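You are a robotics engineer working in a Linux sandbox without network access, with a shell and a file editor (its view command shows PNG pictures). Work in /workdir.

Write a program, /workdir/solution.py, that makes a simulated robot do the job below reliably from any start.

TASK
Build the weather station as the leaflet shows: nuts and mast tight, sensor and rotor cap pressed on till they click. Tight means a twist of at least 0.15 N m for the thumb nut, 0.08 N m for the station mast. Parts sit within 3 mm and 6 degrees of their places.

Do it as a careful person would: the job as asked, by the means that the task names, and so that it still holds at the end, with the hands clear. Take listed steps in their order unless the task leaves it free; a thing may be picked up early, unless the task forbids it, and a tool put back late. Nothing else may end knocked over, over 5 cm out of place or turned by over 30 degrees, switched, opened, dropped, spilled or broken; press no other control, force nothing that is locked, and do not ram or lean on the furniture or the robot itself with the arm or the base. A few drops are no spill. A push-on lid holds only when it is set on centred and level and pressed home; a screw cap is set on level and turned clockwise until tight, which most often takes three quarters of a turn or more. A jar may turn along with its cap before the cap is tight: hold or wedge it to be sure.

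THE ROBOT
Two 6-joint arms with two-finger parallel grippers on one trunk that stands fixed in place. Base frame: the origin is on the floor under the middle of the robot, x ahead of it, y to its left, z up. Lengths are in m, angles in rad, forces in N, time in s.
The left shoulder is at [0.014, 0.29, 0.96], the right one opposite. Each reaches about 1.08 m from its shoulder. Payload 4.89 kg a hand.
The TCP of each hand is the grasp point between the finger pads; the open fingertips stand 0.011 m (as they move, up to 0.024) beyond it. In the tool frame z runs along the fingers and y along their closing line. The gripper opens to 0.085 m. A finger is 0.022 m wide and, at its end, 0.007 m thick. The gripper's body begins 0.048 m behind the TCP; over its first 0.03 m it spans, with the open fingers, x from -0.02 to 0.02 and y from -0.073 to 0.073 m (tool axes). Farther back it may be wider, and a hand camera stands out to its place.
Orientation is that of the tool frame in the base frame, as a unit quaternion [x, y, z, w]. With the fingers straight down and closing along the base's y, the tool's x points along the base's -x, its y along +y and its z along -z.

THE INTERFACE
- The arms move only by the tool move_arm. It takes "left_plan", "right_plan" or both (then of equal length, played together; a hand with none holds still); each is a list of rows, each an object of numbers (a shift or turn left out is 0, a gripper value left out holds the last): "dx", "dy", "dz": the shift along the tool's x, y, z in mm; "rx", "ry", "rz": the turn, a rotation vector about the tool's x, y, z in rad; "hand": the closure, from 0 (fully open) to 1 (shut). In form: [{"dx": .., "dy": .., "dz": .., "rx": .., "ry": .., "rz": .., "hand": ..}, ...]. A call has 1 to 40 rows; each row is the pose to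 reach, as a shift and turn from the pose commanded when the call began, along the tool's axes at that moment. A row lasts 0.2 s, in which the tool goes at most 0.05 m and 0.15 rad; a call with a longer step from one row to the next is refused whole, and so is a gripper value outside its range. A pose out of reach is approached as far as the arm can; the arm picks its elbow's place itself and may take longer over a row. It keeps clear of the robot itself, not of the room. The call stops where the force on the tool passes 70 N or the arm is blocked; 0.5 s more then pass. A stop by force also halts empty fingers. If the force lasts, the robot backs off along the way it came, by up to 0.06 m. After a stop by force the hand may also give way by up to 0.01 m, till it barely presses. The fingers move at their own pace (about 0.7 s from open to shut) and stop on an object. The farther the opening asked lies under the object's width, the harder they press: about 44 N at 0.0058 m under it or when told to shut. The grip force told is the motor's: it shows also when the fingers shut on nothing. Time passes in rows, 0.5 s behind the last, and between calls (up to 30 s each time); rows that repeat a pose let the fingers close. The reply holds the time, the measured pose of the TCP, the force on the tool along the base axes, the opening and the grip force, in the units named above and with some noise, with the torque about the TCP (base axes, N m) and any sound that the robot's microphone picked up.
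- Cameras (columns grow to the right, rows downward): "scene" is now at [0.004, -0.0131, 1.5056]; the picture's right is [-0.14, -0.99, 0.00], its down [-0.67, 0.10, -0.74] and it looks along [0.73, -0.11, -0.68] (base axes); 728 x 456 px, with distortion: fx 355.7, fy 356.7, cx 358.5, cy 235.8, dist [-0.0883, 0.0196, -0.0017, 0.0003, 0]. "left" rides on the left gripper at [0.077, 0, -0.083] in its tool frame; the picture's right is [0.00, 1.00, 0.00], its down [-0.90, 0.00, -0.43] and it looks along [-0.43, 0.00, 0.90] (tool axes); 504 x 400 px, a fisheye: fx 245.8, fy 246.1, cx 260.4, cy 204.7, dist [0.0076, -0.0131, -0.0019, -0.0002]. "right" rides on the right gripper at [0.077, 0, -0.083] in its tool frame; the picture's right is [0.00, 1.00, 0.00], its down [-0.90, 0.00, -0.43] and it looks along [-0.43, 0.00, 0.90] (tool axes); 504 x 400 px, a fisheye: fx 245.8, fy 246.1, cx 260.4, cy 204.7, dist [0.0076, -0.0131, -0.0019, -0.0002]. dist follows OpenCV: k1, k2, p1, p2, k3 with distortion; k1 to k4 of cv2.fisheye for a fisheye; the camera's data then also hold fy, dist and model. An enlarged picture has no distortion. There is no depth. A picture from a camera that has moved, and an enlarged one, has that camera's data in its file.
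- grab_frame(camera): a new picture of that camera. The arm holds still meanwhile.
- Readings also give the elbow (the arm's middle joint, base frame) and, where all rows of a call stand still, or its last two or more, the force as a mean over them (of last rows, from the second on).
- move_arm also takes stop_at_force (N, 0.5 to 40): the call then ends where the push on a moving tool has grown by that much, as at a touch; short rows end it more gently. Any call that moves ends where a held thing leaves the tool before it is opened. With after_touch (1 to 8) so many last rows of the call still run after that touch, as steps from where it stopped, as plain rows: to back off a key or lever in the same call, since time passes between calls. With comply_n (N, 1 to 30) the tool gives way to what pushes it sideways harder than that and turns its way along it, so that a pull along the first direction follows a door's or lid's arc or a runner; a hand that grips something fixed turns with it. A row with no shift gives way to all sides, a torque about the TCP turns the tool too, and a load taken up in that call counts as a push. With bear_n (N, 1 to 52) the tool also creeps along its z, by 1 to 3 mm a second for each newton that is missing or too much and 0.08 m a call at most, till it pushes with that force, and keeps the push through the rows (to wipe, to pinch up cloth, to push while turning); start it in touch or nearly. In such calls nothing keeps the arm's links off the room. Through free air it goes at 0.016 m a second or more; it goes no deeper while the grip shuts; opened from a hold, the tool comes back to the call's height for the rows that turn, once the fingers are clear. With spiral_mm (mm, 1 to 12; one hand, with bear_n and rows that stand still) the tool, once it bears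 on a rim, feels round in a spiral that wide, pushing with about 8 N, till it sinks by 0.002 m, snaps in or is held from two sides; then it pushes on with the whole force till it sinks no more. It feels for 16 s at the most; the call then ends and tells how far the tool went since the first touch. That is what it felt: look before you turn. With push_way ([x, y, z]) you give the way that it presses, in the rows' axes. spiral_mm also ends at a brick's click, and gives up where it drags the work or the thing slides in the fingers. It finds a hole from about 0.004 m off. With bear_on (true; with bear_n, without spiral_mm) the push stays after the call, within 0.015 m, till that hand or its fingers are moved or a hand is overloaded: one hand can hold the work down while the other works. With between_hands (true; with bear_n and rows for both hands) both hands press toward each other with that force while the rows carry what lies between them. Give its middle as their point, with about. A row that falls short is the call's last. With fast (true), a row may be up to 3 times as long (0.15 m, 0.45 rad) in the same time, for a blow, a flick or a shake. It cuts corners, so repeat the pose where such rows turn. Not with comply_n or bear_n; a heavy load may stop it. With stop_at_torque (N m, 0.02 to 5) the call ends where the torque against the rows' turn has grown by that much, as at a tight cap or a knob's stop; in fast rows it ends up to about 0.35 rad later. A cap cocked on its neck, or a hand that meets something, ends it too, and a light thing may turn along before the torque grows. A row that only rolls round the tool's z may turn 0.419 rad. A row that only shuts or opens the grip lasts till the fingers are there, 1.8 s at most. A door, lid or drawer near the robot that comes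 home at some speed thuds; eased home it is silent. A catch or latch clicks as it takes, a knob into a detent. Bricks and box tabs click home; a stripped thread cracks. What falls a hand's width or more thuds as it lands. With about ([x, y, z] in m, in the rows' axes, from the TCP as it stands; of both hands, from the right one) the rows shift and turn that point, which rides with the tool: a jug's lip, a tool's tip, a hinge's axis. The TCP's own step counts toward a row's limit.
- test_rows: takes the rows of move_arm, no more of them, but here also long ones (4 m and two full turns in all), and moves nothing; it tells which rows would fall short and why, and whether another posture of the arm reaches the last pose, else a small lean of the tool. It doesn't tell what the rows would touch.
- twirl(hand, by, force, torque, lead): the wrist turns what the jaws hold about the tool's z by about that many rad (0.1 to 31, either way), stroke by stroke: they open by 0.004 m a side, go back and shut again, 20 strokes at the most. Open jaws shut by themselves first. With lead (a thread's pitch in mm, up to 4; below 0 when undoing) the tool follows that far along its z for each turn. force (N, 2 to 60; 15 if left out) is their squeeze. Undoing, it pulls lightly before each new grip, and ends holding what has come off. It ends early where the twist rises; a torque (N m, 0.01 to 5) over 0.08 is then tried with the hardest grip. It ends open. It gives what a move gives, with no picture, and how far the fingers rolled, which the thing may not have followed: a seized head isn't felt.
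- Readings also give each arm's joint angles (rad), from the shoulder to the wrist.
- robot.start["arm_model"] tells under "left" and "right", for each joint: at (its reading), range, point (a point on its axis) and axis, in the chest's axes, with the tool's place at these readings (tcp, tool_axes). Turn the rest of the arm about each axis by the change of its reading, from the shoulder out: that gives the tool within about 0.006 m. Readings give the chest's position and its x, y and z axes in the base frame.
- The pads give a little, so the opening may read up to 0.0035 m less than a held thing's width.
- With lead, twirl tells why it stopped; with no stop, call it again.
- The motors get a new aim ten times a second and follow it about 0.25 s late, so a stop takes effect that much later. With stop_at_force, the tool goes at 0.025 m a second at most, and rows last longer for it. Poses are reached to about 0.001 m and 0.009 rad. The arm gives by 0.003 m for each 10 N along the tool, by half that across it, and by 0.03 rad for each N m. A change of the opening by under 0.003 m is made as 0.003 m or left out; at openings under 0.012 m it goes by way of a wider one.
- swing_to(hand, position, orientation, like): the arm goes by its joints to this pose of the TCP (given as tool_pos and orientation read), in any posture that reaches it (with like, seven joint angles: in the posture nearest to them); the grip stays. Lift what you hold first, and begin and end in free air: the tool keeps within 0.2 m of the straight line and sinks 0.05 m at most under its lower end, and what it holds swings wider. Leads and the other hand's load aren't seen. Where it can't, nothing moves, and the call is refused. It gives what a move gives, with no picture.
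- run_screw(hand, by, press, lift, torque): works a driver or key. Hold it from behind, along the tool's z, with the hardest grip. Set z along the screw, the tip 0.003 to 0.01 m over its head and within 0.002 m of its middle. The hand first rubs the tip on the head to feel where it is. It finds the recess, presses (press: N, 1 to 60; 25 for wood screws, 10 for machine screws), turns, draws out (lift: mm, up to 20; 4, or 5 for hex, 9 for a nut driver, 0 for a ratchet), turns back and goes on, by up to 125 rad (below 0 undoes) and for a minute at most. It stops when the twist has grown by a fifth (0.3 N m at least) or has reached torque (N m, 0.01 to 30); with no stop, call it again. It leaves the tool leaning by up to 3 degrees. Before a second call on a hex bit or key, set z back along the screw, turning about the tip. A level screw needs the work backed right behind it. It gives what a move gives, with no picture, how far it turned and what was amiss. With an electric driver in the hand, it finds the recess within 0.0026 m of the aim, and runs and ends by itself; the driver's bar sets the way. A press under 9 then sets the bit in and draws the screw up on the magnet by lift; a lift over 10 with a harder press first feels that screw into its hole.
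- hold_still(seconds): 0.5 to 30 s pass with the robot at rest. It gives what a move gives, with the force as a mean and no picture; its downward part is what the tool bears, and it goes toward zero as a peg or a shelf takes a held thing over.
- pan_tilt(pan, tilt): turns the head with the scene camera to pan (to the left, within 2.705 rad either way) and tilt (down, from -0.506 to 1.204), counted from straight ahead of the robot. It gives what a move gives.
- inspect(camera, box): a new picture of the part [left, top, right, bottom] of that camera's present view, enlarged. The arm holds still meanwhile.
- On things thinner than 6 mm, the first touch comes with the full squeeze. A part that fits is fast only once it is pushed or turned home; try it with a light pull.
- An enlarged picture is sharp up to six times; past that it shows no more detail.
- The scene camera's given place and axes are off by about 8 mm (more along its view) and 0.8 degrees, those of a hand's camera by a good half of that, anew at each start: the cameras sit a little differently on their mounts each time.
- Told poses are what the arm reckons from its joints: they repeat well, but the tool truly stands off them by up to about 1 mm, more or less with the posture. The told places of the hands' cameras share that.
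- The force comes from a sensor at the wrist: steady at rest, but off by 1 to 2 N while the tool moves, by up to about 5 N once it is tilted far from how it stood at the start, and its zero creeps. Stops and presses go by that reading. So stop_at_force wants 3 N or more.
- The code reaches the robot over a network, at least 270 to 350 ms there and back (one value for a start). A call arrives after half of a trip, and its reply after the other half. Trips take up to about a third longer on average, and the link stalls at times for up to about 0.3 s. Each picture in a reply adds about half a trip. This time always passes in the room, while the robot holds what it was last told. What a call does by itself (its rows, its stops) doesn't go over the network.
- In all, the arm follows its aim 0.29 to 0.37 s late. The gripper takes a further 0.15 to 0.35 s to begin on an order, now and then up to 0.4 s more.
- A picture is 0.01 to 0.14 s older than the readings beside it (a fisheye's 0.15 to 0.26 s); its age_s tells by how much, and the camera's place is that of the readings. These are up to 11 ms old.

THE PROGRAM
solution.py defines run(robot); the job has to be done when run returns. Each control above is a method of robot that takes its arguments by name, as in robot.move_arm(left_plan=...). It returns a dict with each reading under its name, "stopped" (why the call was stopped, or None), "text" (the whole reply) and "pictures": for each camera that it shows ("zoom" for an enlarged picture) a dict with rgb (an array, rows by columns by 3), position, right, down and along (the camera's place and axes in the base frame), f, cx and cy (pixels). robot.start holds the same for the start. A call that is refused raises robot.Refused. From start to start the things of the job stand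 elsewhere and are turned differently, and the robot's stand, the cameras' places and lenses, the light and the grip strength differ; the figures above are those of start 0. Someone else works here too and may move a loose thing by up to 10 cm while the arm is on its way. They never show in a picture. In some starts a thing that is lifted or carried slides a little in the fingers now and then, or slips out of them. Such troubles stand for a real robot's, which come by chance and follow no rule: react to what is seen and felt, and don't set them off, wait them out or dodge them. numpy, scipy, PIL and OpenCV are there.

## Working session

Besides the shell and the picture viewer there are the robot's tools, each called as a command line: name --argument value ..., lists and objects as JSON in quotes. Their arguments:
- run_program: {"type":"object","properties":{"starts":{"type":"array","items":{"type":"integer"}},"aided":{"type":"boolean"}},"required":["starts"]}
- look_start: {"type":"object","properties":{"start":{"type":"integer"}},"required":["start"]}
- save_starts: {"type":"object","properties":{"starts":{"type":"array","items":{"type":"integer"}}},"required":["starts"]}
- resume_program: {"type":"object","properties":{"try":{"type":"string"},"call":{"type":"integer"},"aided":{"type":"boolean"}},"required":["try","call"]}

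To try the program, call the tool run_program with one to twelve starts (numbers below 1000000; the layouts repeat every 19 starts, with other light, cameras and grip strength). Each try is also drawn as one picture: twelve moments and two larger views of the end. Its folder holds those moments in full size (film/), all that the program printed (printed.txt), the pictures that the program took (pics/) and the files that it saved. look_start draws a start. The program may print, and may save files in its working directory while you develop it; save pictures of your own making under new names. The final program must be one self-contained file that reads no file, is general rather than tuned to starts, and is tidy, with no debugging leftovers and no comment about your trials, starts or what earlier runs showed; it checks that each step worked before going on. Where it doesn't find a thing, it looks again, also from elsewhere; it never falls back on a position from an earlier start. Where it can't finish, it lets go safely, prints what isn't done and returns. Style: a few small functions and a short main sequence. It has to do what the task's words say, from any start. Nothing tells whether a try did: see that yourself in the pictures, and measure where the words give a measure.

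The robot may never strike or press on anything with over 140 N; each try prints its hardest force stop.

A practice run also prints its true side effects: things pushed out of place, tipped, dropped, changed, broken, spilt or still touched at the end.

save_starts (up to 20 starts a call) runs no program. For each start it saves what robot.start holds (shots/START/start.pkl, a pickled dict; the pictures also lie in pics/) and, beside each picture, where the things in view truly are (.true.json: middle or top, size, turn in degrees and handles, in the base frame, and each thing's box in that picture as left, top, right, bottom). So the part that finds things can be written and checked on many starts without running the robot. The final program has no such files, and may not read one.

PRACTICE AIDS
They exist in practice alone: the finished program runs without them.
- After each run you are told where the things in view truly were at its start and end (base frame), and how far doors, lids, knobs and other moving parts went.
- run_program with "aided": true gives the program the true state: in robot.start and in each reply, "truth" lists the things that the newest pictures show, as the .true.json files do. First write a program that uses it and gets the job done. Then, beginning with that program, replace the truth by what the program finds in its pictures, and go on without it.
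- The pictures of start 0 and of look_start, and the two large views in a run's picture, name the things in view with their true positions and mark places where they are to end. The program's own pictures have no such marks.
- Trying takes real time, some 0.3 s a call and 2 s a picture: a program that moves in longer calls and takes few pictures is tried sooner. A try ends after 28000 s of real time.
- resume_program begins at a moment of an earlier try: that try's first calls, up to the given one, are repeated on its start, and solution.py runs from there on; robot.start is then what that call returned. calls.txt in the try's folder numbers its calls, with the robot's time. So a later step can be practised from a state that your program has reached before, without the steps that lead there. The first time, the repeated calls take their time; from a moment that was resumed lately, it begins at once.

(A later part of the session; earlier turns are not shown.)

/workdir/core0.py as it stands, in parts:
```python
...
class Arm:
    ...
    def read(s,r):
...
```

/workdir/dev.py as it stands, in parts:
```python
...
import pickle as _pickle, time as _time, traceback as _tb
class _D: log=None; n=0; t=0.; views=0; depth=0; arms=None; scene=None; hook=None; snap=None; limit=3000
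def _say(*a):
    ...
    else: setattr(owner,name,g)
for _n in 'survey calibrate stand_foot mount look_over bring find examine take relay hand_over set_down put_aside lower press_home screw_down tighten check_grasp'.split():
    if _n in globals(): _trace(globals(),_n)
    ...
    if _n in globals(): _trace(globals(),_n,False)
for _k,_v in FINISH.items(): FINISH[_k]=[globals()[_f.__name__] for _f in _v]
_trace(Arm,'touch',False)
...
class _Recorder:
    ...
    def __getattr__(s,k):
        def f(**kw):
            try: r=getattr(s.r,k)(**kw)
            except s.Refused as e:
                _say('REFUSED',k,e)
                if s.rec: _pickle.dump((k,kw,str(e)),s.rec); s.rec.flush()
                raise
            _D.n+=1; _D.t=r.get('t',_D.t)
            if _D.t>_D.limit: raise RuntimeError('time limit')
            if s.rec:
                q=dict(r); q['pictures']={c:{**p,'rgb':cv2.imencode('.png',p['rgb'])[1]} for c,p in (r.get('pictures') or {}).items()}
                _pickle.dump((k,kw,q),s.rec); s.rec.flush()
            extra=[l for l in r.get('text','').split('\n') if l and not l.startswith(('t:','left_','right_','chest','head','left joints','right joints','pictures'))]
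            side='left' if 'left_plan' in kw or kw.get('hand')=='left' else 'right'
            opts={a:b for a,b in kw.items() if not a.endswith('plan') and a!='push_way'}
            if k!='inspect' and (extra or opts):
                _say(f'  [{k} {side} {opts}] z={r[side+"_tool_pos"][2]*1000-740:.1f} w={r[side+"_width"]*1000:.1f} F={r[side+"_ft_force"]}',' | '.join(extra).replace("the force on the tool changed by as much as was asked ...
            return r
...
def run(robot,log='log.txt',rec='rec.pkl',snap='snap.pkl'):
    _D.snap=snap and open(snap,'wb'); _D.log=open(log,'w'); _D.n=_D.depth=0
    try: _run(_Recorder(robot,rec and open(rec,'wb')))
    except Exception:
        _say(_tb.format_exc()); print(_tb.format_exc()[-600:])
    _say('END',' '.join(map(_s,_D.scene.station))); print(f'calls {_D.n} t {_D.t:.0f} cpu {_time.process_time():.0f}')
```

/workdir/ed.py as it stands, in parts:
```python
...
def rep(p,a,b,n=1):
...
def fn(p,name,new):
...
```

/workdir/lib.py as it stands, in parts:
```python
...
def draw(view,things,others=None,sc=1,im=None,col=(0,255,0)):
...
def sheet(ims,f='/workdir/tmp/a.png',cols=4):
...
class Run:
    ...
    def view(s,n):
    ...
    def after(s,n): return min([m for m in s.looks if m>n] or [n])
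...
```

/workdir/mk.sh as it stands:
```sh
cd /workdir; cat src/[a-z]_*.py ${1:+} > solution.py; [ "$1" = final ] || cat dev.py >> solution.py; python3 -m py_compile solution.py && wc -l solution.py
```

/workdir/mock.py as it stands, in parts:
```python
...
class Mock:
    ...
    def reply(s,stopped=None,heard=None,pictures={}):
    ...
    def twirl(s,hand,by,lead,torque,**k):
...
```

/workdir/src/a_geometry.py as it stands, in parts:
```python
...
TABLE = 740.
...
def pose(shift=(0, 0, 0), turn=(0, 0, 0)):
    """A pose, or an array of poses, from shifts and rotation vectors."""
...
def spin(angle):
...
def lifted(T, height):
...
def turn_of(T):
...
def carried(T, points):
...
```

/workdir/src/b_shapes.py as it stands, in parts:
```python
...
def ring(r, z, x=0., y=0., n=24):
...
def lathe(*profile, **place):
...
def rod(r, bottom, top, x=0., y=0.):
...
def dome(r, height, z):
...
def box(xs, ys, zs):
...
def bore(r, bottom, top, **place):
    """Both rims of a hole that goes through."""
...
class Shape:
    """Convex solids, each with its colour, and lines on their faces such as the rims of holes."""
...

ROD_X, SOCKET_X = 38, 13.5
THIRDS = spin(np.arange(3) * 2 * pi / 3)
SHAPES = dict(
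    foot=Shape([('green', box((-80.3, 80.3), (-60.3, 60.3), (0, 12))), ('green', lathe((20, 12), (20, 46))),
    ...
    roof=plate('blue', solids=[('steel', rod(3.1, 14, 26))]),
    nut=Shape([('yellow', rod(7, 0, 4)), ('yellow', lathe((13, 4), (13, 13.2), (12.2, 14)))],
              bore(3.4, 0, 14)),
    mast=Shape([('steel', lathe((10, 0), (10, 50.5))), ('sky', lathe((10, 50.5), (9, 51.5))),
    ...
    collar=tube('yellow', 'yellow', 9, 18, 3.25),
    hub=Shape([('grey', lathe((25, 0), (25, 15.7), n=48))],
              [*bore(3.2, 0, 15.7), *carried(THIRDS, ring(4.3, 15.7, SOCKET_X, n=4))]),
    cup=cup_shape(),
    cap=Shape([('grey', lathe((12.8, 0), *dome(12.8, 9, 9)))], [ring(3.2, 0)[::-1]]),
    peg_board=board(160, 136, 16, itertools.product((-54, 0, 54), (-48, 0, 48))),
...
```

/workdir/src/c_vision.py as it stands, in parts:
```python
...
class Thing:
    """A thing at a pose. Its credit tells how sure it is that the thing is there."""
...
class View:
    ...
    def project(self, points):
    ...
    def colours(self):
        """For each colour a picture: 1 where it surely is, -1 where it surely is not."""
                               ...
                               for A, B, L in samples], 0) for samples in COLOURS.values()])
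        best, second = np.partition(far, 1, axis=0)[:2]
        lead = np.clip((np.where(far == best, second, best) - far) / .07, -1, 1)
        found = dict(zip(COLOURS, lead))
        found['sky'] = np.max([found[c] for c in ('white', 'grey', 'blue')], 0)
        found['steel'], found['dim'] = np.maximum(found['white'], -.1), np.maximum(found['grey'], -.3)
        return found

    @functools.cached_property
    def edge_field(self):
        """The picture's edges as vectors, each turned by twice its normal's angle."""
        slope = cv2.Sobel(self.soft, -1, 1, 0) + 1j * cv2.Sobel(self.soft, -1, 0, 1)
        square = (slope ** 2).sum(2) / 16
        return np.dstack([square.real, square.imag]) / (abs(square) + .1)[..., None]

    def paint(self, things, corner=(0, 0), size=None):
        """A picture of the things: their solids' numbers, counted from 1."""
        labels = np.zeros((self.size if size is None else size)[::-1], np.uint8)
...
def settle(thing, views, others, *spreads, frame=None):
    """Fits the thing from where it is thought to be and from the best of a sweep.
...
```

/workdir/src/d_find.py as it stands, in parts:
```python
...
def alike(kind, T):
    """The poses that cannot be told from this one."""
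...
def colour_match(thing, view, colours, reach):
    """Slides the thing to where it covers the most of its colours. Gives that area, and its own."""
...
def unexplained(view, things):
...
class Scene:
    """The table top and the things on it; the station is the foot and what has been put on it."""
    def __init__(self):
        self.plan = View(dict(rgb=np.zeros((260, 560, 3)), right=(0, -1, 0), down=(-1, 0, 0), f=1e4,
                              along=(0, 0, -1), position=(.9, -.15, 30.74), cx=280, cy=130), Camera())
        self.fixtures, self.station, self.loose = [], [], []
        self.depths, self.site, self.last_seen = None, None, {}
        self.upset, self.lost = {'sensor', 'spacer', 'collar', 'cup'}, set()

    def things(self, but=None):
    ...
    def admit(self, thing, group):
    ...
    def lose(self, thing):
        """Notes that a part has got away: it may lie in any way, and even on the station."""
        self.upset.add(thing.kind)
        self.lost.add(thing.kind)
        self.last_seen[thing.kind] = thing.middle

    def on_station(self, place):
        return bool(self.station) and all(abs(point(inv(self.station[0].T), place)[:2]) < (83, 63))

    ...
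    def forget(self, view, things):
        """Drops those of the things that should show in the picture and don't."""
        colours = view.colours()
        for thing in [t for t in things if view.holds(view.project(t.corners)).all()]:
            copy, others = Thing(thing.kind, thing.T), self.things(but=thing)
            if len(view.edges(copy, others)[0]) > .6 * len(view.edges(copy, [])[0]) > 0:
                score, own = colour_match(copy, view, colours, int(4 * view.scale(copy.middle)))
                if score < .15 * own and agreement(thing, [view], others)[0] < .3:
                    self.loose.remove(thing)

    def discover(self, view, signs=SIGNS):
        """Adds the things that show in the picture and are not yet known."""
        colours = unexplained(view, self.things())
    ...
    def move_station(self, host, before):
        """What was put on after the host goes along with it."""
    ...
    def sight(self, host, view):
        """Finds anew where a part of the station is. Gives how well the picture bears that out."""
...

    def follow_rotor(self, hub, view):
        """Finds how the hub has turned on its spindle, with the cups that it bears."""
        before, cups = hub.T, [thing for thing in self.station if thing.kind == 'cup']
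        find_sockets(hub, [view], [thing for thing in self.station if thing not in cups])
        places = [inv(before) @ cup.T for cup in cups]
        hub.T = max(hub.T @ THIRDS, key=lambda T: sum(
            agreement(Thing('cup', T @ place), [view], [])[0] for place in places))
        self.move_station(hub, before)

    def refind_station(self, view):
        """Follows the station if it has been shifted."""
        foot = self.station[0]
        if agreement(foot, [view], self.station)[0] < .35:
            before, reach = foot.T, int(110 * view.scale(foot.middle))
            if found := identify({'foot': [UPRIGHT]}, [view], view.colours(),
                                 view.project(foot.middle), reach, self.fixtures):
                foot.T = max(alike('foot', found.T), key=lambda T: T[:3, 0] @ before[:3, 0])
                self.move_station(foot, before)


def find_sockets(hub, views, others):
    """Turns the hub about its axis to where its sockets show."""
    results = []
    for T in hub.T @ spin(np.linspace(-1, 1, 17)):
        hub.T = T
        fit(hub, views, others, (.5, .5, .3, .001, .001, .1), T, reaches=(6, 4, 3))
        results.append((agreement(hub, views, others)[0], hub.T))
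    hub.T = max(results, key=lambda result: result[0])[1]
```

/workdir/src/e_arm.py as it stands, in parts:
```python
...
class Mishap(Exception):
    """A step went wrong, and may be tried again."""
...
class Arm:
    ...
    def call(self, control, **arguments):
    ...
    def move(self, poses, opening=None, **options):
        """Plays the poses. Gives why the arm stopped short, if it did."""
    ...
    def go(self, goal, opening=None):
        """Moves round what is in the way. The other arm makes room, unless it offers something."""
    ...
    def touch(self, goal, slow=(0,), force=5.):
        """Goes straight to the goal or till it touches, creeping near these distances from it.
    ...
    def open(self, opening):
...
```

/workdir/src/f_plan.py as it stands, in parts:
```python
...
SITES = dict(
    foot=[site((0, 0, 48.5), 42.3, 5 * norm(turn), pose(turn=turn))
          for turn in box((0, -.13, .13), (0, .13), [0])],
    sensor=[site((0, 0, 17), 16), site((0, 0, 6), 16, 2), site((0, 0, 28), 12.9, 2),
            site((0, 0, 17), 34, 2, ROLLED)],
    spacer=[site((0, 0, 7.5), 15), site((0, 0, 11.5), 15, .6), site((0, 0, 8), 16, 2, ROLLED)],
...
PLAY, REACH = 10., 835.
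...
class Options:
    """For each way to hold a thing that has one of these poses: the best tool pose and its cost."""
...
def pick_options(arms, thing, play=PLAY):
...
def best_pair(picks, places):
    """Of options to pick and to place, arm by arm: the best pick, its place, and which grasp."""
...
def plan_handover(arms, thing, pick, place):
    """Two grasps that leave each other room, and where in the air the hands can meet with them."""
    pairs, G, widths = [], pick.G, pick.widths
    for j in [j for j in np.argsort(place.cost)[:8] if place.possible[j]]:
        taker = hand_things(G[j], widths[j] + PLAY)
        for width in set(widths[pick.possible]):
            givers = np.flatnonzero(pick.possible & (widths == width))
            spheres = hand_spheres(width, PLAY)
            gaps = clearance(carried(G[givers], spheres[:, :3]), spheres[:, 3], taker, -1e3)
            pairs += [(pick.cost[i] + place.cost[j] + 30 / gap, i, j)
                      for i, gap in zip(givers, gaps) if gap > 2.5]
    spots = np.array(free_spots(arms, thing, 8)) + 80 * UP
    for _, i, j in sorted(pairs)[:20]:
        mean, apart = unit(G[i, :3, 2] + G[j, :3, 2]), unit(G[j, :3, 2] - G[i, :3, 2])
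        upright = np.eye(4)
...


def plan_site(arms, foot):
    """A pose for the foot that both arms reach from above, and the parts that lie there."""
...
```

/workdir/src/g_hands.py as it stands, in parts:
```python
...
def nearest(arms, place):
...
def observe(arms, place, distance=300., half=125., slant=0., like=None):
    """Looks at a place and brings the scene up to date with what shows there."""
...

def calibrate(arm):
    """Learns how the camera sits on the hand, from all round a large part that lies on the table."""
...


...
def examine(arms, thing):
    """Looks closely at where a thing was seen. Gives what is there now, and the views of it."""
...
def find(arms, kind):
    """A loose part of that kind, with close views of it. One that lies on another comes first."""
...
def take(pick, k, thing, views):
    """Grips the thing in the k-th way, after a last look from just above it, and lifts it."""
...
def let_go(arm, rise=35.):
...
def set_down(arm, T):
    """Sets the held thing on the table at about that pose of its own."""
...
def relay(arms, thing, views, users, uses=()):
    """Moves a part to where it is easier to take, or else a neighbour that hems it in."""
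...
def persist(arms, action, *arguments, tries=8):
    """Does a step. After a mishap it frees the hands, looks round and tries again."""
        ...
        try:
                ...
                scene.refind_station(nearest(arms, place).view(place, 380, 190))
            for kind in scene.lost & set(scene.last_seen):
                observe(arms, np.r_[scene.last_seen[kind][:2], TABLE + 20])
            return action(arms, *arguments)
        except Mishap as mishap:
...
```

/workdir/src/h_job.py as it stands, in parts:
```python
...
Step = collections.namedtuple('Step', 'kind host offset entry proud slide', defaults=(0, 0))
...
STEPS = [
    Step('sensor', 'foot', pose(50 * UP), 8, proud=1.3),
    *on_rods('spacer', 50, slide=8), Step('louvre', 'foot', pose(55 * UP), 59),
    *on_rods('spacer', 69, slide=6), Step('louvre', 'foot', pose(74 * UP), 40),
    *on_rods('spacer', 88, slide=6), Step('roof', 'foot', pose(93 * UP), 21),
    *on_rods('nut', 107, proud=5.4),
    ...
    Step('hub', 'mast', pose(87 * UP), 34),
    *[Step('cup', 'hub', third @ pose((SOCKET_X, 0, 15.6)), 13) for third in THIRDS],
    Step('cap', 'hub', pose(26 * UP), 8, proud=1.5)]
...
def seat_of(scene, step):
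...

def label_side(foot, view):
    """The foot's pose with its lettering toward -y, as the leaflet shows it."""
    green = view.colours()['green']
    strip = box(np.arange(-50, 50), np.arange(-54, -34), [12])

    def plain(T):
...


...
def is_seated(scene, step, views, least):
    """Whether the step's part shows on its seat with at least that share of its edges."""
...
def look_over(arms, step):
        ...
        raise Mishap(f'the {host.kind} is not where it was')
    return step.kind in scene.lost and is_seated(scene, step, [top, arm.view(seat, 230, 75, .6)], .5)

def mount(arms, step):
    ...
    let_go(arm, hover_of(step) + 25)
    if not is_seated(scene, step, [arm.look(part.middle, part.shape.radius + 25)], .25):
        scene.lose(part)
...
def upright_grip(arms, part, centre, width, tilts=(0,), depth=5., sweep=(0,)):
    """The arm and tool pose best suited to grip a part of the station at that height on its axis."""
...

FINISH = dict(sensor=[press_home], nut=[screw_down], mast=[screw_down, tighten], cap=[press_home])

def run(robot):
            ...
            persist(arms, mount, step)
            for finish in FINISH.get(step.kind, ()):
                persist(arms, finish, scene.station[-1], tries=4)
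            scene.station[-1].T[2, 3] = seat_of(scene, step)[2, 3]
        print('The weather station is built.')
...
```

```bash
cd /workdir && cat ed.py && cat > t1.py <<'E'
from ed import *
rep('b',"""    nut=Shape([('yellow', rod(7, 0, 4)), ('yellow', lathe((13, 4), (13, 13.2), (12.2, 14)))],
              bore(3.4, 0, 14)),""","""    nut=Shape([('yellow', rod(7, 0, 4.6)), ('yellow', lathe((12.6, 4.6), (12.6, 13.4), (12.2, 13.8)))],
              bore(3.2, 0, 13.8)),""")
rep('b',"""    hub=Shape([('grey', lathe((25, 0), (25, 15.7), n=48))],
              [*bore(3.2, 0, 15.7), *carried(THIRDS, ring(4.3, 15.7, SOCKET_X, n=4))]),""","""    hub=Shape([('grey', lathe((24.9, 0), (24.9, 16), n=48))],
              [*bore(3.2, 0, 16), *carried(SOCKETS, ring(4.3, 0, n=4))]),""")
rep('b',"dome(12.8, 9, 9)","dome(12.8, 7.4, 9)")
rep('b',"""ROD_X, SOCKET_X = 38, 13.5
THIRDS = spin(np.arange(3) * 2 * pi / 3)
""","""ROD_X = 38
SOCKETS = spin(np.arange(3) * 2 * pi / 3) @ pose((13.45, 0, 16))
""")
rep('h',"*[Step('cup', 'hub', third @ pose((SOCKET_X, 0, 15.6)), 13) for third in THIRDS],","*[Step('cup', 'hub', socket, 13) for socket in SOCKETS],")
rep('f',"30 / gap, i, j","30 / min(gap, 9), i, j")
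rep('c','''    @functools.cached_property
    def edge_field''','''    def share_of(self, colour, points):
        """For each row of points: how surely, on average, the colour shows there."""
        pixels = np.float32(self.project(points))
        return cv2.remap(self.colours()[colour], pixels, None, cv2.INTER_NEAREST).mean(1)

    @functools.cached_property
    def edge_field''')
fn('h','label_side','''def label_side(foot, view):
    """The foot's pose with its lettering toward -y, as the leaflet shows it."""
    poses, strip = alike('foot', foot.T), box(np.arange(-50, 50), np.arange(-54, -34), [12])
    return poses[view.share_of('green', carried(poses, strip)).argmin()]
''')
s=open('src/d_find.py').read()
a=s.index('    def follow_rotor'); b=s.index('    def refind_station')
s=s[:a]+'''    def follow_rotor(self, hub, view):
        """Finds how the hub has turned on its spindle: roughly by its cups, then by its sockets."""
        before, cups = hub.T, sum(thing.kind == 'cup' for thing in self.station)
        if cups:
            block = box(np.arange(-4, 12), np.arange(-5, 6), [8])
            blocks = carried(SOCKETS[:cups], block).reshape(-1, 3)
            turns = before @ spin(np.arange(-pi, pi, .02))
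            hub.T = turns[view.share_of('yellow', carried(turns, blocks)).argmax()]
            self.move_station(hub, before)
        before = hub.T
        find_sockets(hub, [view], self.station, .15 if cups else 1)
        self.move_station(hub, before)

'''+s[b:]
open('src/d_find.py','w').write(s)
rep('d',"def find_sockets(hub, views, others):","def find_sockets(hub, views, others, reach=1.):")
rep('d',"np.linspace(-1, 1, 17)","np.arange(-reach, reach + .01, .1)")
E
python t1.py; grep -n "THIRDS\|SOCKET_X" src/*.py mock.py; cat > t2.py <<'E'
exec(open('lib.py').read())
import re
ims=[]
for s in (0,91,97,100,102):
    R=Run(s); log=open(R.dir+'/log.txt').read()
    for m in list(re.finditer(r'(\d+) [ .\d]+> look_over (cup#19|cap#20)',log)):
        n=R.after(int(m[1])); v=R.view(n); sc=Scene(); sc.station=R.things(n,('station',)); hub=[t for t in sc.station if t.kind=='hub'][0]
        k=sum(t.kind=='cup' for t in sc.station); del sc.station[len(sc.station)-k:]; sc.station+=[Thing('cup',hub.T@S) for S in SOCKETS[:k]]
        b=hub.T; sc.follow_rotor(hub,v); sh=sc.sight(hub,v); print(s,n,k,turn_of(inv(b)@hub.T).round(3)[2],round(sh,2),v.share_of('yellow',carried(hub.T@SOCKETS,box(np.arange(-3,11),np.arange(-4,5),[8]))).round(2))
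        if m[2]=='cup#19': ims.append(cv2.resize(draw(v,sc.station[-k-1:],sc=1),(340,340)))
    del R
sheet(ims,cols=4)
E
python t2.py
```

```text
import glob,re
def path(p): return glob.glob(f'/workdir/src/{p}_*.py')[0] if len(p)==1 else p
def rep(p,a,b,n=1):
    p=path(p); s=open(p).read(); assert s.count(a)>=1,(p,a); assert n==0 or s.count(a)==n,(p,a,s.count(a)); open(p,'w').write(s.replace(a,b))
def fn(p,name,new):
    "replace a function or method"
    p=path(p); s=open(p).read(); m=re.search(rf'^( *)(def|class) {name}\b.*\n((\1 +.*|\s*)\n)*',s+'\n',re.M); assert m,name
    old=m.group(0).rstrip('\n'); assert old in s; open(p,'w').write(s.replace(old,new.strip('\n')))Traceback (most recent call last):
  File "/workdir/t2.py", line 12, in <module>
    sheet(ims,cols=4)
    ~~~~~^^^^^^^^^^^^
  File "<string>", line 11, in sheet
IndexError: list index out of range
```

View /workdir/tmp/a.png

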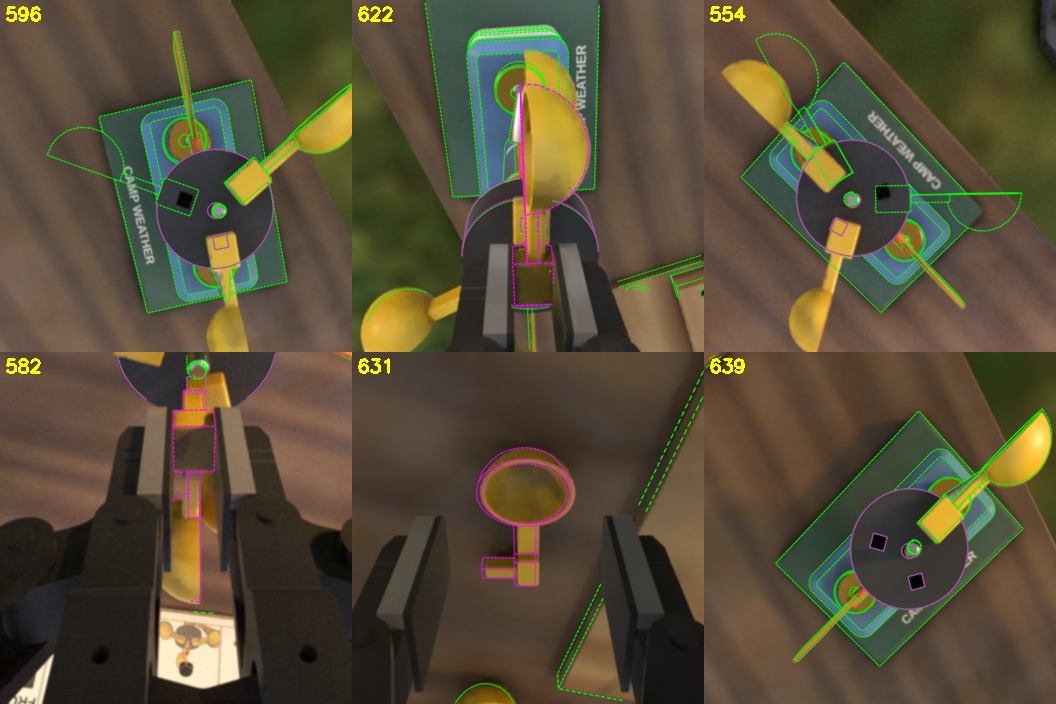

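```bash
cd /workdir && rm -rf runs/022_start102 && sed -i 's/look_over (cup/look_over +(cup/; s/(\\d+) \[ .\\d\]+> look/\\n *(\\d+) [ .\\d]+> look/' t2.py && python t2.py
```

```text
0 596 2 -0.014 0.89 [ 1.  1. -1.]
0 643 2 -2.397 0.89 [ 1.  1. -1.]
0 678 3 2.018 0.81 [1. 1. 1.]
91 554 2 -0.016 0.92 [ 1.  1. -1.]
91 619 2 2.369 0.88 [ 1.  1. -1.]
91 664 3 -2.125 0.88 [1. 1. 1.]
97 671 2 -0.0 0.9 [ 1.  1. -1.]
97 705 3 0.054 0.91 [1. 1. 1.]
100 672 2 -0.003 0.91 [ 1.  1. -1.]
100 735 2 -2.025 0.91 [ 1.  1. -1.]
100 739 3 2.027 0.91 [-1.    1.    0.99]
102 593 2 0.008 0.9 [ 1.  1. -1.]
102 627 3 -0.06 0.91 [1. 1. 1.]
```

View /workdir/tmp/a.png

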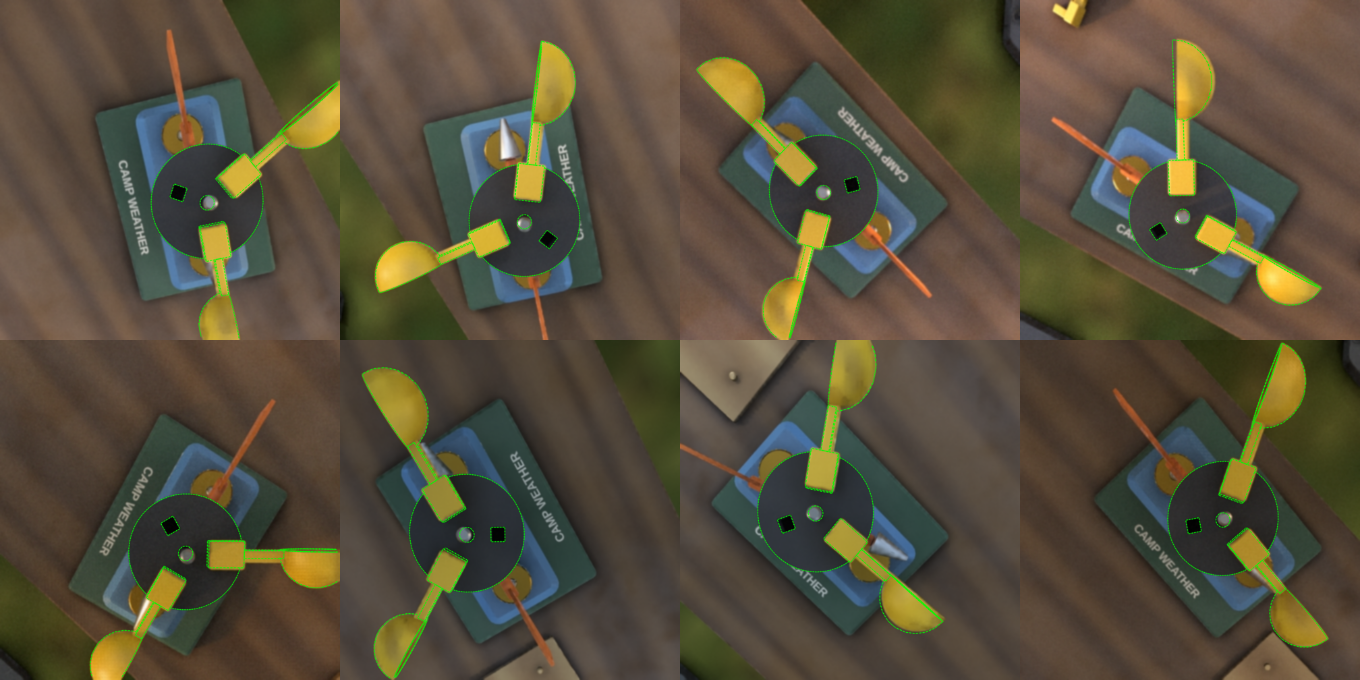

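```bash
cd /workdir && cat > t2.py <<'E'
exec(open('lib.py').read())
import re
res=collections.defaultdict(lambda:([],[]))
def colour(part,v,others):
    lab=v.paint(others+[part]); k0=sum(len(t.shape.solids) for t in others); cs=v.colours(); free=v.paint(v.near)==0
    vals=np.concatenate([cs[c][(lab==k0+1+k)&free] for k,c in enumerate(part.shape.colours)]); return vals.mean() if len(vals) else 0
for s in (0,91,97,100,102):
    R=Run(s); log=open(R.dir+'/log.txt').read()
    for pos,pat in enumerate((r'\n *(\d+) [ .\d]+> look_over +\w+#(\d+)',r'\n *(\d+) [ .\d]+= is_seated +\w+#(\d+) \(v\d+\) ')):
        for m in re.finditer(pat,log):
            n=int(m[1]) if pos else R.after(int(m[1])); k=int(m[2]); step=STEPS[k-1]; v=R.view(n); sc=Scene(); sc.station=R.things(n if pos else R.after(n),('station',))[:k]
            if len(sc.station)<k or (not pos and step.kind in 'nut' and 'is_seated  nut#%d (v%d'%(k,n) in log) or k==19: continue
            seat=lifted(seat_of(sc,step),step.proud); part=Thing(step.kind,seat)
            sh=settle(part,[v],sc.station,(.7,.7,1.5,.002,.002,.02)); d=abs(part.T[:3,3]-seat[:3,3])
            res[step.kind][pos].append((sh,colour(part,v,sc.station),d[:2].max(),d[2]))
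    del R
for k,(neg,p) in res.items():
    neg,p=np.array(neg),np.array(p); print(f'{k:7s} absent share≤{neg[:,0].max():.2f} colour≤{neg[:,1].max():.2f} | present share≥{p[:,0].min():.2f} colour≥{p[:,1].min():.2f} dxy≤{p[:,2].max():.1f} dz≤{p[:,3].max():.1f}',np.sort(neg[:,0])[-4:].round(2))
E
python t2.py
```

```text
sensor  absent share≤0.19 colour≤-0.93 | present share≥0.71 colour≥0.47 dxy≤0.6 dz≤1.4 [0.15 0.16 0.16 0.19]
spacer  absent share≤0.25 colour≤-0.64 | present share≥0.72 colour≥0.47 dxy≤1.3 dz≤0.9 [0.22 0.23 0.23 0.25]
louvre  absent share≤0.43 colour≤0.52 | present share≥0.70 colour≥0.84 dxy≤0.8 dz≤1.0 [0.36 0.38 0.39 0.43]
roof    absent share≤0.56 colour≤-0.99 | present share≥0.65 colour≥0.91 dxy≤0.8 dz≤1.0 [0.42 0.47 0.48 0.56]
nut     absent share≤0.16 colour≤-1.00 | present share≥0.64 colour≥0.57 dxy≤1.1 dz≤1.7 [0.12 0.13 0.16 0.16]
mast    absent share≤0.18 colour≤0.94 | present share≥0.65 colour≥0.19 dxy≤0.4 dz≤1.8 [0.12 0.12 0.17 0.18]
vane    absent share≤0.31 colour≤-0.82 | present share≥0.76 colour≥0.59 dxy≤0.8 dz≤1.0 [0.26 0.27 0.3  0.31]
collar  absent share≤0.57 colour≤-1.00 | present share≥0.80 colour≥0.35 dxy≤0.8 dz≤2.5 [0.52 0.54 0.56 0.57]
hub     absent share≤0.27 colour≤-0.94 | present share≥0.92 colour≥0.46 dxy≤1.6 dz≤1.2 [0.2  0.22 0.27 0.27]
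cup     absent share≤0.26 colour≤-0.52 | present share≥0.61 colour≥0.88 dxy≤0.9 dz≤1.2 [0.23 0.24 0.24 0.26]
cap     absent share≤0.18 colour≤0.58 | present share≥0.72 colour≥0.18 dxy≤1.3 dz≤1.0 [0.11 0.17 0.17 0.18]
```

```bash
cd /workdir && cat > t1.py <<'E'
from ed import *
fn('h','is_seated','''def is_seated(scene, step, views):
    """Whether the step's part shows on its seat, by its edges and by its colour."""
    seat = lifted(seat_of(scene, step), step.proud)
    part = Thing(step.kind, seat)
    share = settle(part, views, scene.station, (.7, .7, 1.5, .002, .002, .02))
    score, own = colour_match(Thing(part.kind, part.T), views[0], unexplained(views[0], []), 0)
    if share > .48 and score > -.2 * own and all(abs(part.T - seat)[:3, 3] < (3, 3, 4)):
        part.T = lifted(part.T, seat[2, 3] - part.T[2, 3])
        scene.admit(part, scene.station)
        return True
''')
rep('h',"[top, arm.view(seat, 230, 75, .6)], .5)","[top, arm.view(seat, 230, 75, .6)])")
rep('h',"part.shape.radius + 25)], .25):","part.shape.radius + 25)]):")
fn('h','stand_foot','''def carry_foot(arms, foot, views, T):
    """Sets the foot down at that pose. Gives whether a hand can do that."""
    scene = arms[0].scene
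    places = [Options(arm, 'foot', alike('foot', lifted(T, 1)), scene.things(but=foot), .5)
              for arm in arms]
    if plan := best_pair(pick_options(arms, foot), places):
        pick, place, k = plan
        take(pick, k, foot, views)
        set_down(pick.arm, place.T[k] @ inv(place.G[k]))
    return bool(plan)


def stand_foot(arms):
    """Stands the foot flat where both hands reach it from above, and makes it the station."""
    scene = arms[0].scene
    for _ in range(8):
        foot, views = find(arms, 'foot')
        T, in_the_way = plan_site(arms, foot)
        if norm(T - foot.T) > 25:
            survey_round(arms, T[:3, 3])
            T, in_the_way = plan_site(arms, foot)
        scene.site = T[:3, 3]
        for thing in in_the_way:
            thing, close = examine(arms, thing)
            if thing:
                relay(arms, thing, close, [nearest(arms, thing.middle)])
        if in_the_way or norm(T - foot.T) > 25 and carry_foot(arms, foot, views, T):
            continue
        if foot.T[2, 3] < TABLE + 3:
            foot.T, scene.site = label_side(foot, views[0]), foot.T[:3, 3]
            scene.loose.remove(foot)
            return scene.station.append(foot)
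        relay(arms, foot, views, arms)
    raise Mishap('the foot does not stand flat within reach')
''')
rep('g','''def calibrate(arm):''','''def survey_round(arms, place):
    """Looks wide enough to find a part that has been moved from that place."""
    with contextlib.suppress(Mishap):
        observe(arms, np.r_[place[:2], TABLE + 10], 400, 170)


def calibrate(arm):''')
rep('g','''            for kind in scene.lost & set(scene.last_seen):
                observe(arms, np.r_[scene.last_seen[kind][:2], TABLE + 20])
''','''            gone, scene.gone = scene.gone, []
            for place in gone:
                survey_round(arms, place)
''')
rep('d',"self.depths, self.site, self.last_seen = None, None, {}","self.depths, self.site, self.last_seen, self.gone = None, None, {}, []")
rep('d','''        self.last_seen[thing.kind] = thing.middle

    def on_station''','''        self.last_seen[thing.kind] = thing.middle
        self.gone.append(thing.middle)

    def on_station''')
rep('d','''                    self.loose.remove(thing)

    def discover''','''                    self.loose.remove(thing)
                    self.gone.append(thing.middle)

    def discover''')
fn('h','screw_down','''def twirl(arms, part, turn):
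    """Twirls a part down its thread by that much at most. Gives why it stopped sooner, if it did."""
    frame, width, _ = SITES[part.kind][0]
    arm, T = upright_grip(arms, part, frame[2, 3], width, depth=5 if part.kind == 'nut' else 12)
    arm.go(lifted(T, 20), width + PLAY)
    arm.touch(T)
    for _ in range(turn // 15):
        if why := arm.call('twirl', hand=arm.name, by=20, lead=1, torque=.22)['stopped']:
            break
    part.T = lifted(part.T, max(arm.T[2, 3] - T[2, 3], -6))
    let_go(arm, 60)
    return why


def screw_nut(arms, nut):
    if 'torque asked' not in str(why := twirl(arms, nut, 75)):
        raise Mishap(f'the nut is not tight: {why}')


def twist_on(arm, place):
    """The torque that the hand bears about the upright through a place, in N m."""
    replies = [arm.call('hold_still', seconds=.5) for _ in range(3)]
    force, torque = (np.mean([reply[arm.name + reading] for reply in replies], 0)
                     for reading in ('_ft_force', '_wrist_torque'))
    return (torque + np.cross(arm.T[:3, 3] - place, force) / 1000)[2]
''')
fn('h','tighten','''def screw_mast(arms, mast):
    """The spindle is too thin to pass on much twist, so the mast's body gets the last turn."""
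    twirl(arms, mast, 30)
    frame, width, _ = SITES['mast'][1]
    arm, T = upright_grip(arms, mast, frame[2, 3], width, (-.55, .55), 12, (0, -.4, -.8))
    arm.go(lifted(T, 20), width + PLAY)
    arm.touch(T)
    arm.move([arm.T], 0)
    axis = pose(mast.middle)
    slack, twists = twist_on(arm, mast.middle), []
    for _ in range(8):
        arm.move(axis @ spin(np.linspace(-.025, -.1, 4)) @ inv(axis) @ arm.T)
        twists.append(twist_on(arm, mast.middle) - slack)
    arm.open(width + 8)
    print('twists', np.round(twists, 2), 'open', round(twist_on(arm, mast.middle) - slack, 2), arm.heard)
    let_go(arm)
    if max(twists) < .16:
        raise Mishap('the mast is not yet tight')
''')
rep('h',"FINISH = dict(sensor=[press_home], nut=[screw_down], mast=[screw_down, tighten], cap=[press_home])","FINISH = dict(sensor=press_home, nut=screw_nut, mast=screw_mast, cap=press_home)")
rep('h','''            for finish in FINISH.get(step.kind, ()):
                persist(arms, finish, scene.station[-1], tries=4)
''','''            if step.kind in FINISH:
                persist(arms, FINISH[step.kind], scene.station[-1], tries=4)
''')
rep('dev.py',"screw_down tighten","screw_nut screw_mast twirl carry_foot survey_round")
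rep('dev.py',"FINISH[_k]=[globals()[_f.__name__] for _f in _v]","FINISH[_k]=globals()[_v.__name__]")
rep('dev.py',"if k!='inspect' and (extra or opts):","if k not in('inspect','grab_frame','hold_still') and (extra or opts):")
rep('dev.py',"cpu {_time.process_time():.0f}')","cpu {_time.process_time():.0f} mem {__import__(\"resource\").getrusage(0).ru_maxrss//1024}')")
rep('dev.py',"limit=3000","limit=3600")
E
python t1.py; ./mk.sh; cat mock.py | cut -c1-220
```

```text
1942 solution.py
import sys,pickle,time,io
exec(open('/workdir/lib.py').read())
exec(compile(open('/workdir/dev.py').read(),'/workdir/dev.py','exec'))
def world(k):
    g=pickle.load(open('/workdir/tmp/good.pkl','rb'))[k]; h=pickle.load(open('/workdir/tmp/things.pkl','rb'))[k]
    W=[Thing(a,T) for a,T in g]
    for a,T in h:
        if a=='spacer' and sum(t.kind==a for t in W)<6 and all(norm(t.T[:3,3]-T[:3,3])>15 for t in W): W.append(Thing(a,T))
    for t in W:
        if t.T[2,2]>.98 and t.kind in KIT and t.kind not in('vane','cup'):
            t.T=pose(np.r_[t.T[:2,3],TABLE+8*(t.T[2,3]>744)])@spin(turn_of(t.T)[2])
        t.T=lifted(t.T,max(TABLE-t.corners[:,2].min(),0))
        while t.kind in KIT and min(o.distance(carried(t.T,t.shape.points)).min() for o in W if o.kind in FIXTURES)<-1 and t.kind!='mast': t.T=lifted(t.T,.5)
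    return W
BASE=np.array([90.,76,61])
def rgb_of(c):
    c=dict(steel='white',sky='white',dim='grey').get(c,c); a,b,l=COLOURS[c][0]
    return (BASE+4)*np.exp(np.array([a+l,l,b+l]))-4
LIGHT=unit(np.array([.3,.4,1]))
def render(C,f,c,size,things,rng):
    w,h=size; u,v=np.meshgrid(np.arange(w),np.arange(h)); D=np.float32(np.dstack([(u-c[0])/f,(v-c[1])/f,np.ones((h,w))])@C[:3,:3].T); E=C[:3,3]
    depth=(TABLE-E[2])/np.minimum(D[...,2],-1e-3); P=E+D*depth[...,None]
    on=(P[...,0]>545)&(P[...,0]<1200)&(P[...,1]>-850)&(P[...,1]<450)
    im=np.where(on[...,None],BASE*(1+.04*np.sin(P[...,0]/3))[...,None],rgb_of('grass')).astype(np.float32)
    for t in things:
        B=inv(t.T); e=point(B,E)
        for j,(V,Q,col) in enumerate(zip(t.shape.solids,t.shape.planes,t.shape.colours)):
            L=carried(inv(C)@t.T,V)
            if L[:,2].max()<5: continue
            px=c+f*L[:,:2]/np.maximum(L[:,2:],5); a=np.clip(px.min(0)-1,0,size).astype(int); b=np.clip(px.max(0)+2,0,size).astype(int)
            if (b-a).min()<1: continue
            sl=np.s_[a[1]:b[1],a[0]:b[0]]; d=np.float32(D[sl]@B[:3,:3].T)
            st=np.float32(Q[:,:3]@e+Q[:,3]); rate=d@np.float32(Q[:,:3].T)+1e-9; s=-st/rate
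            en=np.where(rate<0,s,-1e9); k=en.argmax(2); en=en.max(2); lv=np.where(rate>0,s,1e9).min(2)
            hit=(en<lv)&(en>0)&(en<depth[sl])
            if not hit.any(): continue
            N=Q[k[hit],:3]; X=e+d[hit]*en[hit][:,None]
            shade=.62+.42*np.clip(N@t.T[:3,:3].T@LIGHT,-.2,1)
            colr=rgb_of(col)*shade[:,None]*(.8 if col in('steel','dim') else 1)*(.6 if t.kind in('finger','palm','wrist') else 1)
            for Ln in t.shape.lines:
                m=Ln.mean(0); n=unit(np.cross(Ln[1]-Ln[0],Ln[2]-Ln[1])); ins=abs((X-m)@n)<.2
                if ins.any():
                    out=np.cross(np.roll(Ln,-1,0)-Ln,n); ins[ins]=((X[ins][:,None]-Ln)*out).sum(2).max(1)<0; colr[ins]*=.45 if t.kind!='cup' else .75
            if t.kind=='foot' and j==0: colr[(abs(X[:,0])<45)&(abs(X[:,1]+44)<6)&(X[:,0]%6<2.5)&(X[:,2]>13)]=200
            im[sl][hit]=colr; depth[sl][hit]=en[hit]
    return np.uint8(np.clip(cv2.GaussianBlur(im,(0,0),.7)+rng.normal(0,2,im.shape),0,255))
class Mock:
    class Refused(Exception): pass
    def __init__(s,k,slip=0,someone=0):
        s.rng=np.random.default_rng(k); s.W=world(k%19); s.t=0; s.slip=slip; s.someone=someone; s.station=[]; s.notes=[]
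        s.T=dict(left=down((550,105,1055)),right=down((537,-407,1049))); s.w=dict(left=85.,right=85.); s.held=dict(left=None,right=None)
        s.E={a:pose(s.rng.normal(0,2.5,3),s.rng.normal(0,.005,3)) for a in s.T}
        lens=dict(f=246.,cx=260.4,cy=204.7,rgb=np.zeros((400,504,3),np.uint8)); s.start=s.reply(); s.start['pictures']=dict(left=lens,right=lens)
        s.arm={a:object.__new__(Arm) for a in s.T}
        for a,A in s.arm.items(): A.side=1 if a=='left' else -1; A.base=np.array([60.,420*A.side,960])
        s.foot=next(t for t in s.W if t.kind=='foot')
    def note(s,*a): _say('MOCK',*a); s.notes.append(' '.join(map(str,a)))
    def reply(s,stopped=None,heard=None,pictures={}):
        s.t+=.9; r=dict(t=s.t,stopped=stopped,heard=heard,pictures=pictures,text='\n'.join(x for x in(stopped,heard) if x))
        for a in s.T: r.update({a+'_tool_pos':(s.T[a][:3,3]/1000).round(4).tolist(),a+'_orientation':Rotation.from_matrix(s.T[a][:3,:3]).as_quat().round(3).tolist(),a+'_width':round(s.w[a]/1000,4),a+'_ft_force':[0,0,0]})
        return r
    def inspect(s,camera,box):
        l,t,r,b=box
        if r-l<8 or b-t<8: raise s.Refused('bad box')
        a=(np.array([[l,t],[r,t],[l,b],[r,b],[(l+r)/2,t],[(l+r)/2,b],[l,(t+b)/2],[r,(t+b)/2]])-(260.4,204.7))/246; th=norm(a,axis=1,keepdims=True); q=unit(a)*np.tan(th)
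        lo,hi=q.min(0),q.max(0); f=504/(hi-lo).max(); size=np.round((hi-lo)*f).astype(int); C=s.T[camera]@MOUNT
        hands=[x for a in s.T for x in hand_things(s.T[a],s.w[a])[:3+(a!=camera)]]
        rgb=render(C@s.E[camera],f,-lo*f,size,s.W+hands,s.rng)
        return dict(text='',pictures=dict(zoom=dict(rgb=rgb,f=f,cx=-lo[0]*f,cy=-lo[1]*f,position=C[:3,3]/1000,right=C[:3,0],down=C[:3,1],along=C[:3,2])))
    def seats(s,t):
        for st in STEPS:
            host=next((x for x in [s.foot]+s.station if x.kind==st.host),None)
            if st.kind==t.kind and host and not any(x is not t and x.kind==t.kind and norm(x.T[:3,3]-(host.T@st.offset)[:3,3])<9 for x in s.station): yield st,host.T@st.offset
    def floor(s,t):
        if t.kind in('spacer','collar') and t.T[2,2]<-.9:
            F=pose(2*t.shape.middle)@FLIPPED; t.T=t.T@F
            for a,h in s.held.items():
                if h and h[0] is t: s.held[a]=t,h[1]@F
        near=[(norm(t.T[:2,3]-S[:2,3]),st,S) for st,S in s.seats(t) if norm(t.T[:2,3]-S[:2,3])<8 and t.T[2,2]>.97]
        if near:
            d,st,S=min(near,key=lambda e:e[2][2,3]); h=t.T[2,3]-S[2,3]
            if h>-4: return (h-st.entry if d>.9 and h>st.entry-2 else h-st.proud),st,S
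        return t.corners[:,2].min()-TABLE,None,None
    def fingers(s,a,w):
        T=s.T[a]; heard=None
        if s.held[a]:
            if w>s.w[a]+1:
                t=s.held[a][0]; s.held[a]=None; s.w[a]=w
                if t not in s.station and not any(h and h[0] is t for h in s.held.values()):
                    d,st,S=s.floor(t); t.T=lifted(t.T,-d)
                    if st:
                        if t not in s.station: s.station.append(t); s.note('seated',t.kind,'off',norm(t.T[:2,3]-S[:2,3]).round(2),'drop',round(d,1))
                        t.T=min(S@spin(np.arange(0,6.28,.01)) if st.host=='mast' else alike(t.kind,S),key=lambda X:norm(X-t.T)); t.T=lifted(t.T,st.proud)
                    elif abs(d)>3: s.note('DROP',t.kind,round(d,1))
                    if not st and min(abs(R[2,2]-t.T[2,2]) for R in RESTS[t.kind])>.3: s.note('topples',t.kind); t.T=resting(t.kind,RESTS[t.kind][0],1.,np.r_[t.middle[:2],TABLE]).T
            return
        s.t+=abs(w-s.w[a])/120
        if w<s.w[a]:
            tip=fingertip(20); pad=box(np.arange(-11,11.1,1),np.arange(-s.w[a]/2,s.w[a]/2,.25),np.arange(-14,24.1,1.5))
            for t in sorted(s.W,key=lambda t:t.distance(point(T,(0,0,18))[None])[0])[:1]:
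                ins=pad[t.distance(carried(T,pad))<0]; ins=ins[ins[:,2]<fingertip(np.ptp(ins[:,1]))] if len(ins) else ins
                if len(ins) and np.ptp(ins[:,1])>w:
                    mid=(ins[:,1].max()+ins[:,1].min())/2
                    if abs(mid)>1.5: s.note('grip off centre',t.kind,round(mid,1))
                    if t not in s.station: t.T=pose(-mid*T[:3,1])@t.T
                    s.w[a]=np.ptp(ins[:,1])-.3; s.held[a]=t,inv(T)@t.T; return
        s.w[a]=w
    def move_arm(s,left_plan=None,right_plan=None,stop_at_force=None,bear_n=None,spiral_mm=None,push_way=None,stop_at_torque=None):
        a='left' if left_plan else 'right'; rows=left_plan or right_plan; T0=s.T[a]; last=np.eye(4); A=s.arm[a]
        if not 1<=len(rows)<=40: raise s.Refused('rows')
        Ds=[pose([r[k] for k in('dx','dy','dz')],[r[k] for k in('rx','ry','rz')]) for r in rows]
        for D in Ds:
            if norm((inv(last)@D)[:3,3])>50 or norm(turn_of(inv(last)@D))>.15: s.note('STEP TOO LONG',norm((inv(last)@D)[:3,3]),norm(turn_of(inv(last)@D))); raise s.Refused('step too long')
            last=D
        if 'hand' in rows[0]: s.fingers(a,85*(1-rows[0]['hand']))
        if stop_at_torque: s.t+=3; return s.reply('the torque grew')
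        if bear_n and not spiral_mm: s.t+=2; s.station[-1].T=lifted(s.station[-1].T,-1.4); return s.reply(heard='snap')
        if spiral_mm and s.held[a]:
            t=s.held[a][0]; d,st,S=s.floor(t); s.t+=8; s.note('spiral',t.kind,st and norm(t.T[:2,3]-S[:2,3]).round(2))
            if st and norm(t.T[:2,3]-S[:2,3])<3: s.T[a]=pose(np.r_[S[:2,3]-t.T[:2,3],-4])@s.T[a]; t.T=s.T[a]@s.held[a][1]
            return s.reply('sank')
        hit=set()
        for D in Ds:
            T=T0@D; step=norm(T[:3,3]-s.T[a][:3,3]); s.t+=max(.2,step/25 if stop_at_force else 0); h=s.held[a]; sinking=T[2,3]<s.T[a][2,3]-.1
            err=norm(A.links(A.joints(T[None]))[0][0]-T)
            if err>1: hit.add(f'unreachable')
            P=s.T[a]; s.T[a]=T
            if h:
                if h[0] in s.station and step>.5 and not sinking and T[2,3]-T0[2,3]>5: s.station.remove(h[0])
                h[0].T=T@h[1]; d=s.floor(h[0])[0]
                if d<-.3 and sinking:
                    s.T[a]=lifted(T,-d); h[0].T=s.T[a]@h[1]
                    if not stop_at_force: s.note('RAMMED',h[0].kind,round(d,1))
                    return s.reply('force')
                if s.slip and not stop_at_force and d>30 and h[0].kind!='foot' and s.rng.random()<s.slip:
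                    t=h[0]; s.held[a]=None; s.w[a]=0
                    for _ in range(50):
                        t.T=resting(t.kind,RESTS[t.kind][s.rng.integers(len(RESTS[t.kind]))],s.rng.random()*6.3,np.r_[T[:2,3]+s.rng.normal(0,50,2),TABLE]).T
                        if t.T[0,3]>600 and min(o.distance(t.corners).min() for o in s.W if o is not t)>2: break
                    s.note('slip',_s(t)); return s.reply('the held thing left the tool','thud')
            if stop_at_force and not h and min(abs(s.w[a]-45),abs(s.w[a]-12))<.01:
                for t in s.W:
                    if t.kind in KIT and A.gaps(T[None],hand_spheres(s.w[a]),[t],0)[0]<0: t.T=pose((T-P)[:3,3]*(1,1,0))@t.T
            sp=hand_spheres(s.w[a]); others=[t for t in s.W if not(h and t is h[0])]+hand_things(s.T[b:='left' if a=='right' else 'right'],s.w[b])
            if not h and stop_at_force and s.w[a]<1 and s.station and T[2,3]-24.4<s.station[-1].corners[:,2].max(): return s.reply('force')
            if A.gaps(T[None],sp,others)[0]<-.5: hit|={'hand hits '+t.kind+str(sp[(t.distance(carried(T,sp[:,:3]))-sp[:,3]).argmin()].round().tolist()) for t in others if A.gaps(T[None],sp,[t],0)[0]<-.5} or {'hand hits t
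            if h and not stop_at_force: hit|={f'{h[0].kind} hits '+t.kind for t in others if norm(t.middle-h[0].middle)<t.shape.radius+h[0].shape.radius and t.kind!='finger' and t.distance(carried(h[0].T,h[0].shape.point
        if hit: s.note('HIT',hit)
        return s.reply()
    def twirl(s,hand,by,lead,torque,**k):
        s.t+=100; s.w[hand]=dict(nut=32,mast=14)[s.station[-1].kind]; t=s.station[-1]; d={'nut':5.4,'mast':4}[t.kind]; t.T=lifted(t.T,-d); s.T[hand]=lifted(s.T[hand],-d)
        return s.reply('the twist at the wrist rose to the torque asked for')
if __name__=='__main__':
    import os
    for k in map(int,sys.argv[1:]):
        m=Mock(k,float(os.environ.get('SLIP',0))); t0=time.process_time(); buf=io.StringIO()
        with contextlib.redirect_stdout(buf): run(m,f'/workdir/tmp/mock{k}.txt',None,None)
        bad=collections.Counter(n for n in m.notes if not n.startswith(('seated','slip')))
        out=buf.getvalue().split('\n'); out=[f'{l}x{n}' if n>1 else l for l,n in collections.Counter(out).items() if l]
        print(k,f'on:{len(m.station)} cpu {time.process_time()-t0:.0f}',' | '.join(out).replace('Trying again: ','')[-900:],list(bad)[:6],flush=True)
```

```bash
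cd /workdir && cat > t1.py <<'E'
from ed import *
rep('mock.py',"a+'_ft_force':[0,0,0]})","a+'_ft_force':[0,0,0],a+'_wrist_torque':[0,0,s.tq]})")
rep('mock.py',"s.t=0; s.slip","s.t=0; s.tq=0; s.slip")
rep('mock.py',"    def twirl(s,","    def hold_still(s,seconds): s.tq+=.02; return s.reply()\n    def twirl(s,")
E
python t1.py; export OMP_NUM_THREADS=1; (SLIP=0.004 python mock.py 4 & python mock.py 14; wait) 2>&1 | cut -c1-900; free -m | head -2
```

```text
4 on:20 cpu 137 the sensor slipped out. | twists [0.06 0.12 0.18 0.24 0.3  0.36 0.42 0.48] open 0.54  | The weather station is built. | calls 622 t 1473 cpu 137 mem 529 []
14 on:20 cpu 142 twists [0.06 0.12 0.18 0.24 0.3  0.36 0.42 0.48] open 0.54  | The weather station is built. | calls 620 t 1471 cpu 143 mem 649 []
               total        used        free      shared  buff/cache   available
Mem:            3984         374        3332          13         508        3610
```

```bash
cd /workdir && cat > t3.py <<'E'
import sys,resource
sys.argv=['x']
exec(open('mock.py').read().split("if __name__")[0])
import tracemalloc; 
print('base',resource.getrusage(0).ru_maxrss//1024)
last=[0]
_say0=_say
def _say(*a):
    m=resource.getrusage(0).ru_maxrss//1024
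    if m>last[0]+25: last[0]=m; print(m,' '.join(map(str,a))[:80])
    _say0(*a)
_D.limit=500
m=Mock(14); run(m,'/workdir/tmp/mock14.txt',None,None)
E
OMP_NUM_THREADS=1 python t3.py 2>&1 | grep -v "^ \|Error" | head -20
```

```text
base 84
91 > survey 
185   discover +foot(845.9,-66.3,0.2 up1.00 c1.35)
244 > calibrate left
287   discover +foot(838.8,-70.1,-0.0 up1.00 c1.40)
334   settle louvre(672.9,36.7,0.1 up1.00 c1.33) (v70 v72 v74) moved [-0.0, 0.0, -0.
654   settle foot(838.6,-70.1,-0.2 up1.00 c1.37) (v87 v89 v95) moved [0.0, -0.0, -0.
(0, 1))):

calls 251 t 501 cpu 61 mem 654
```

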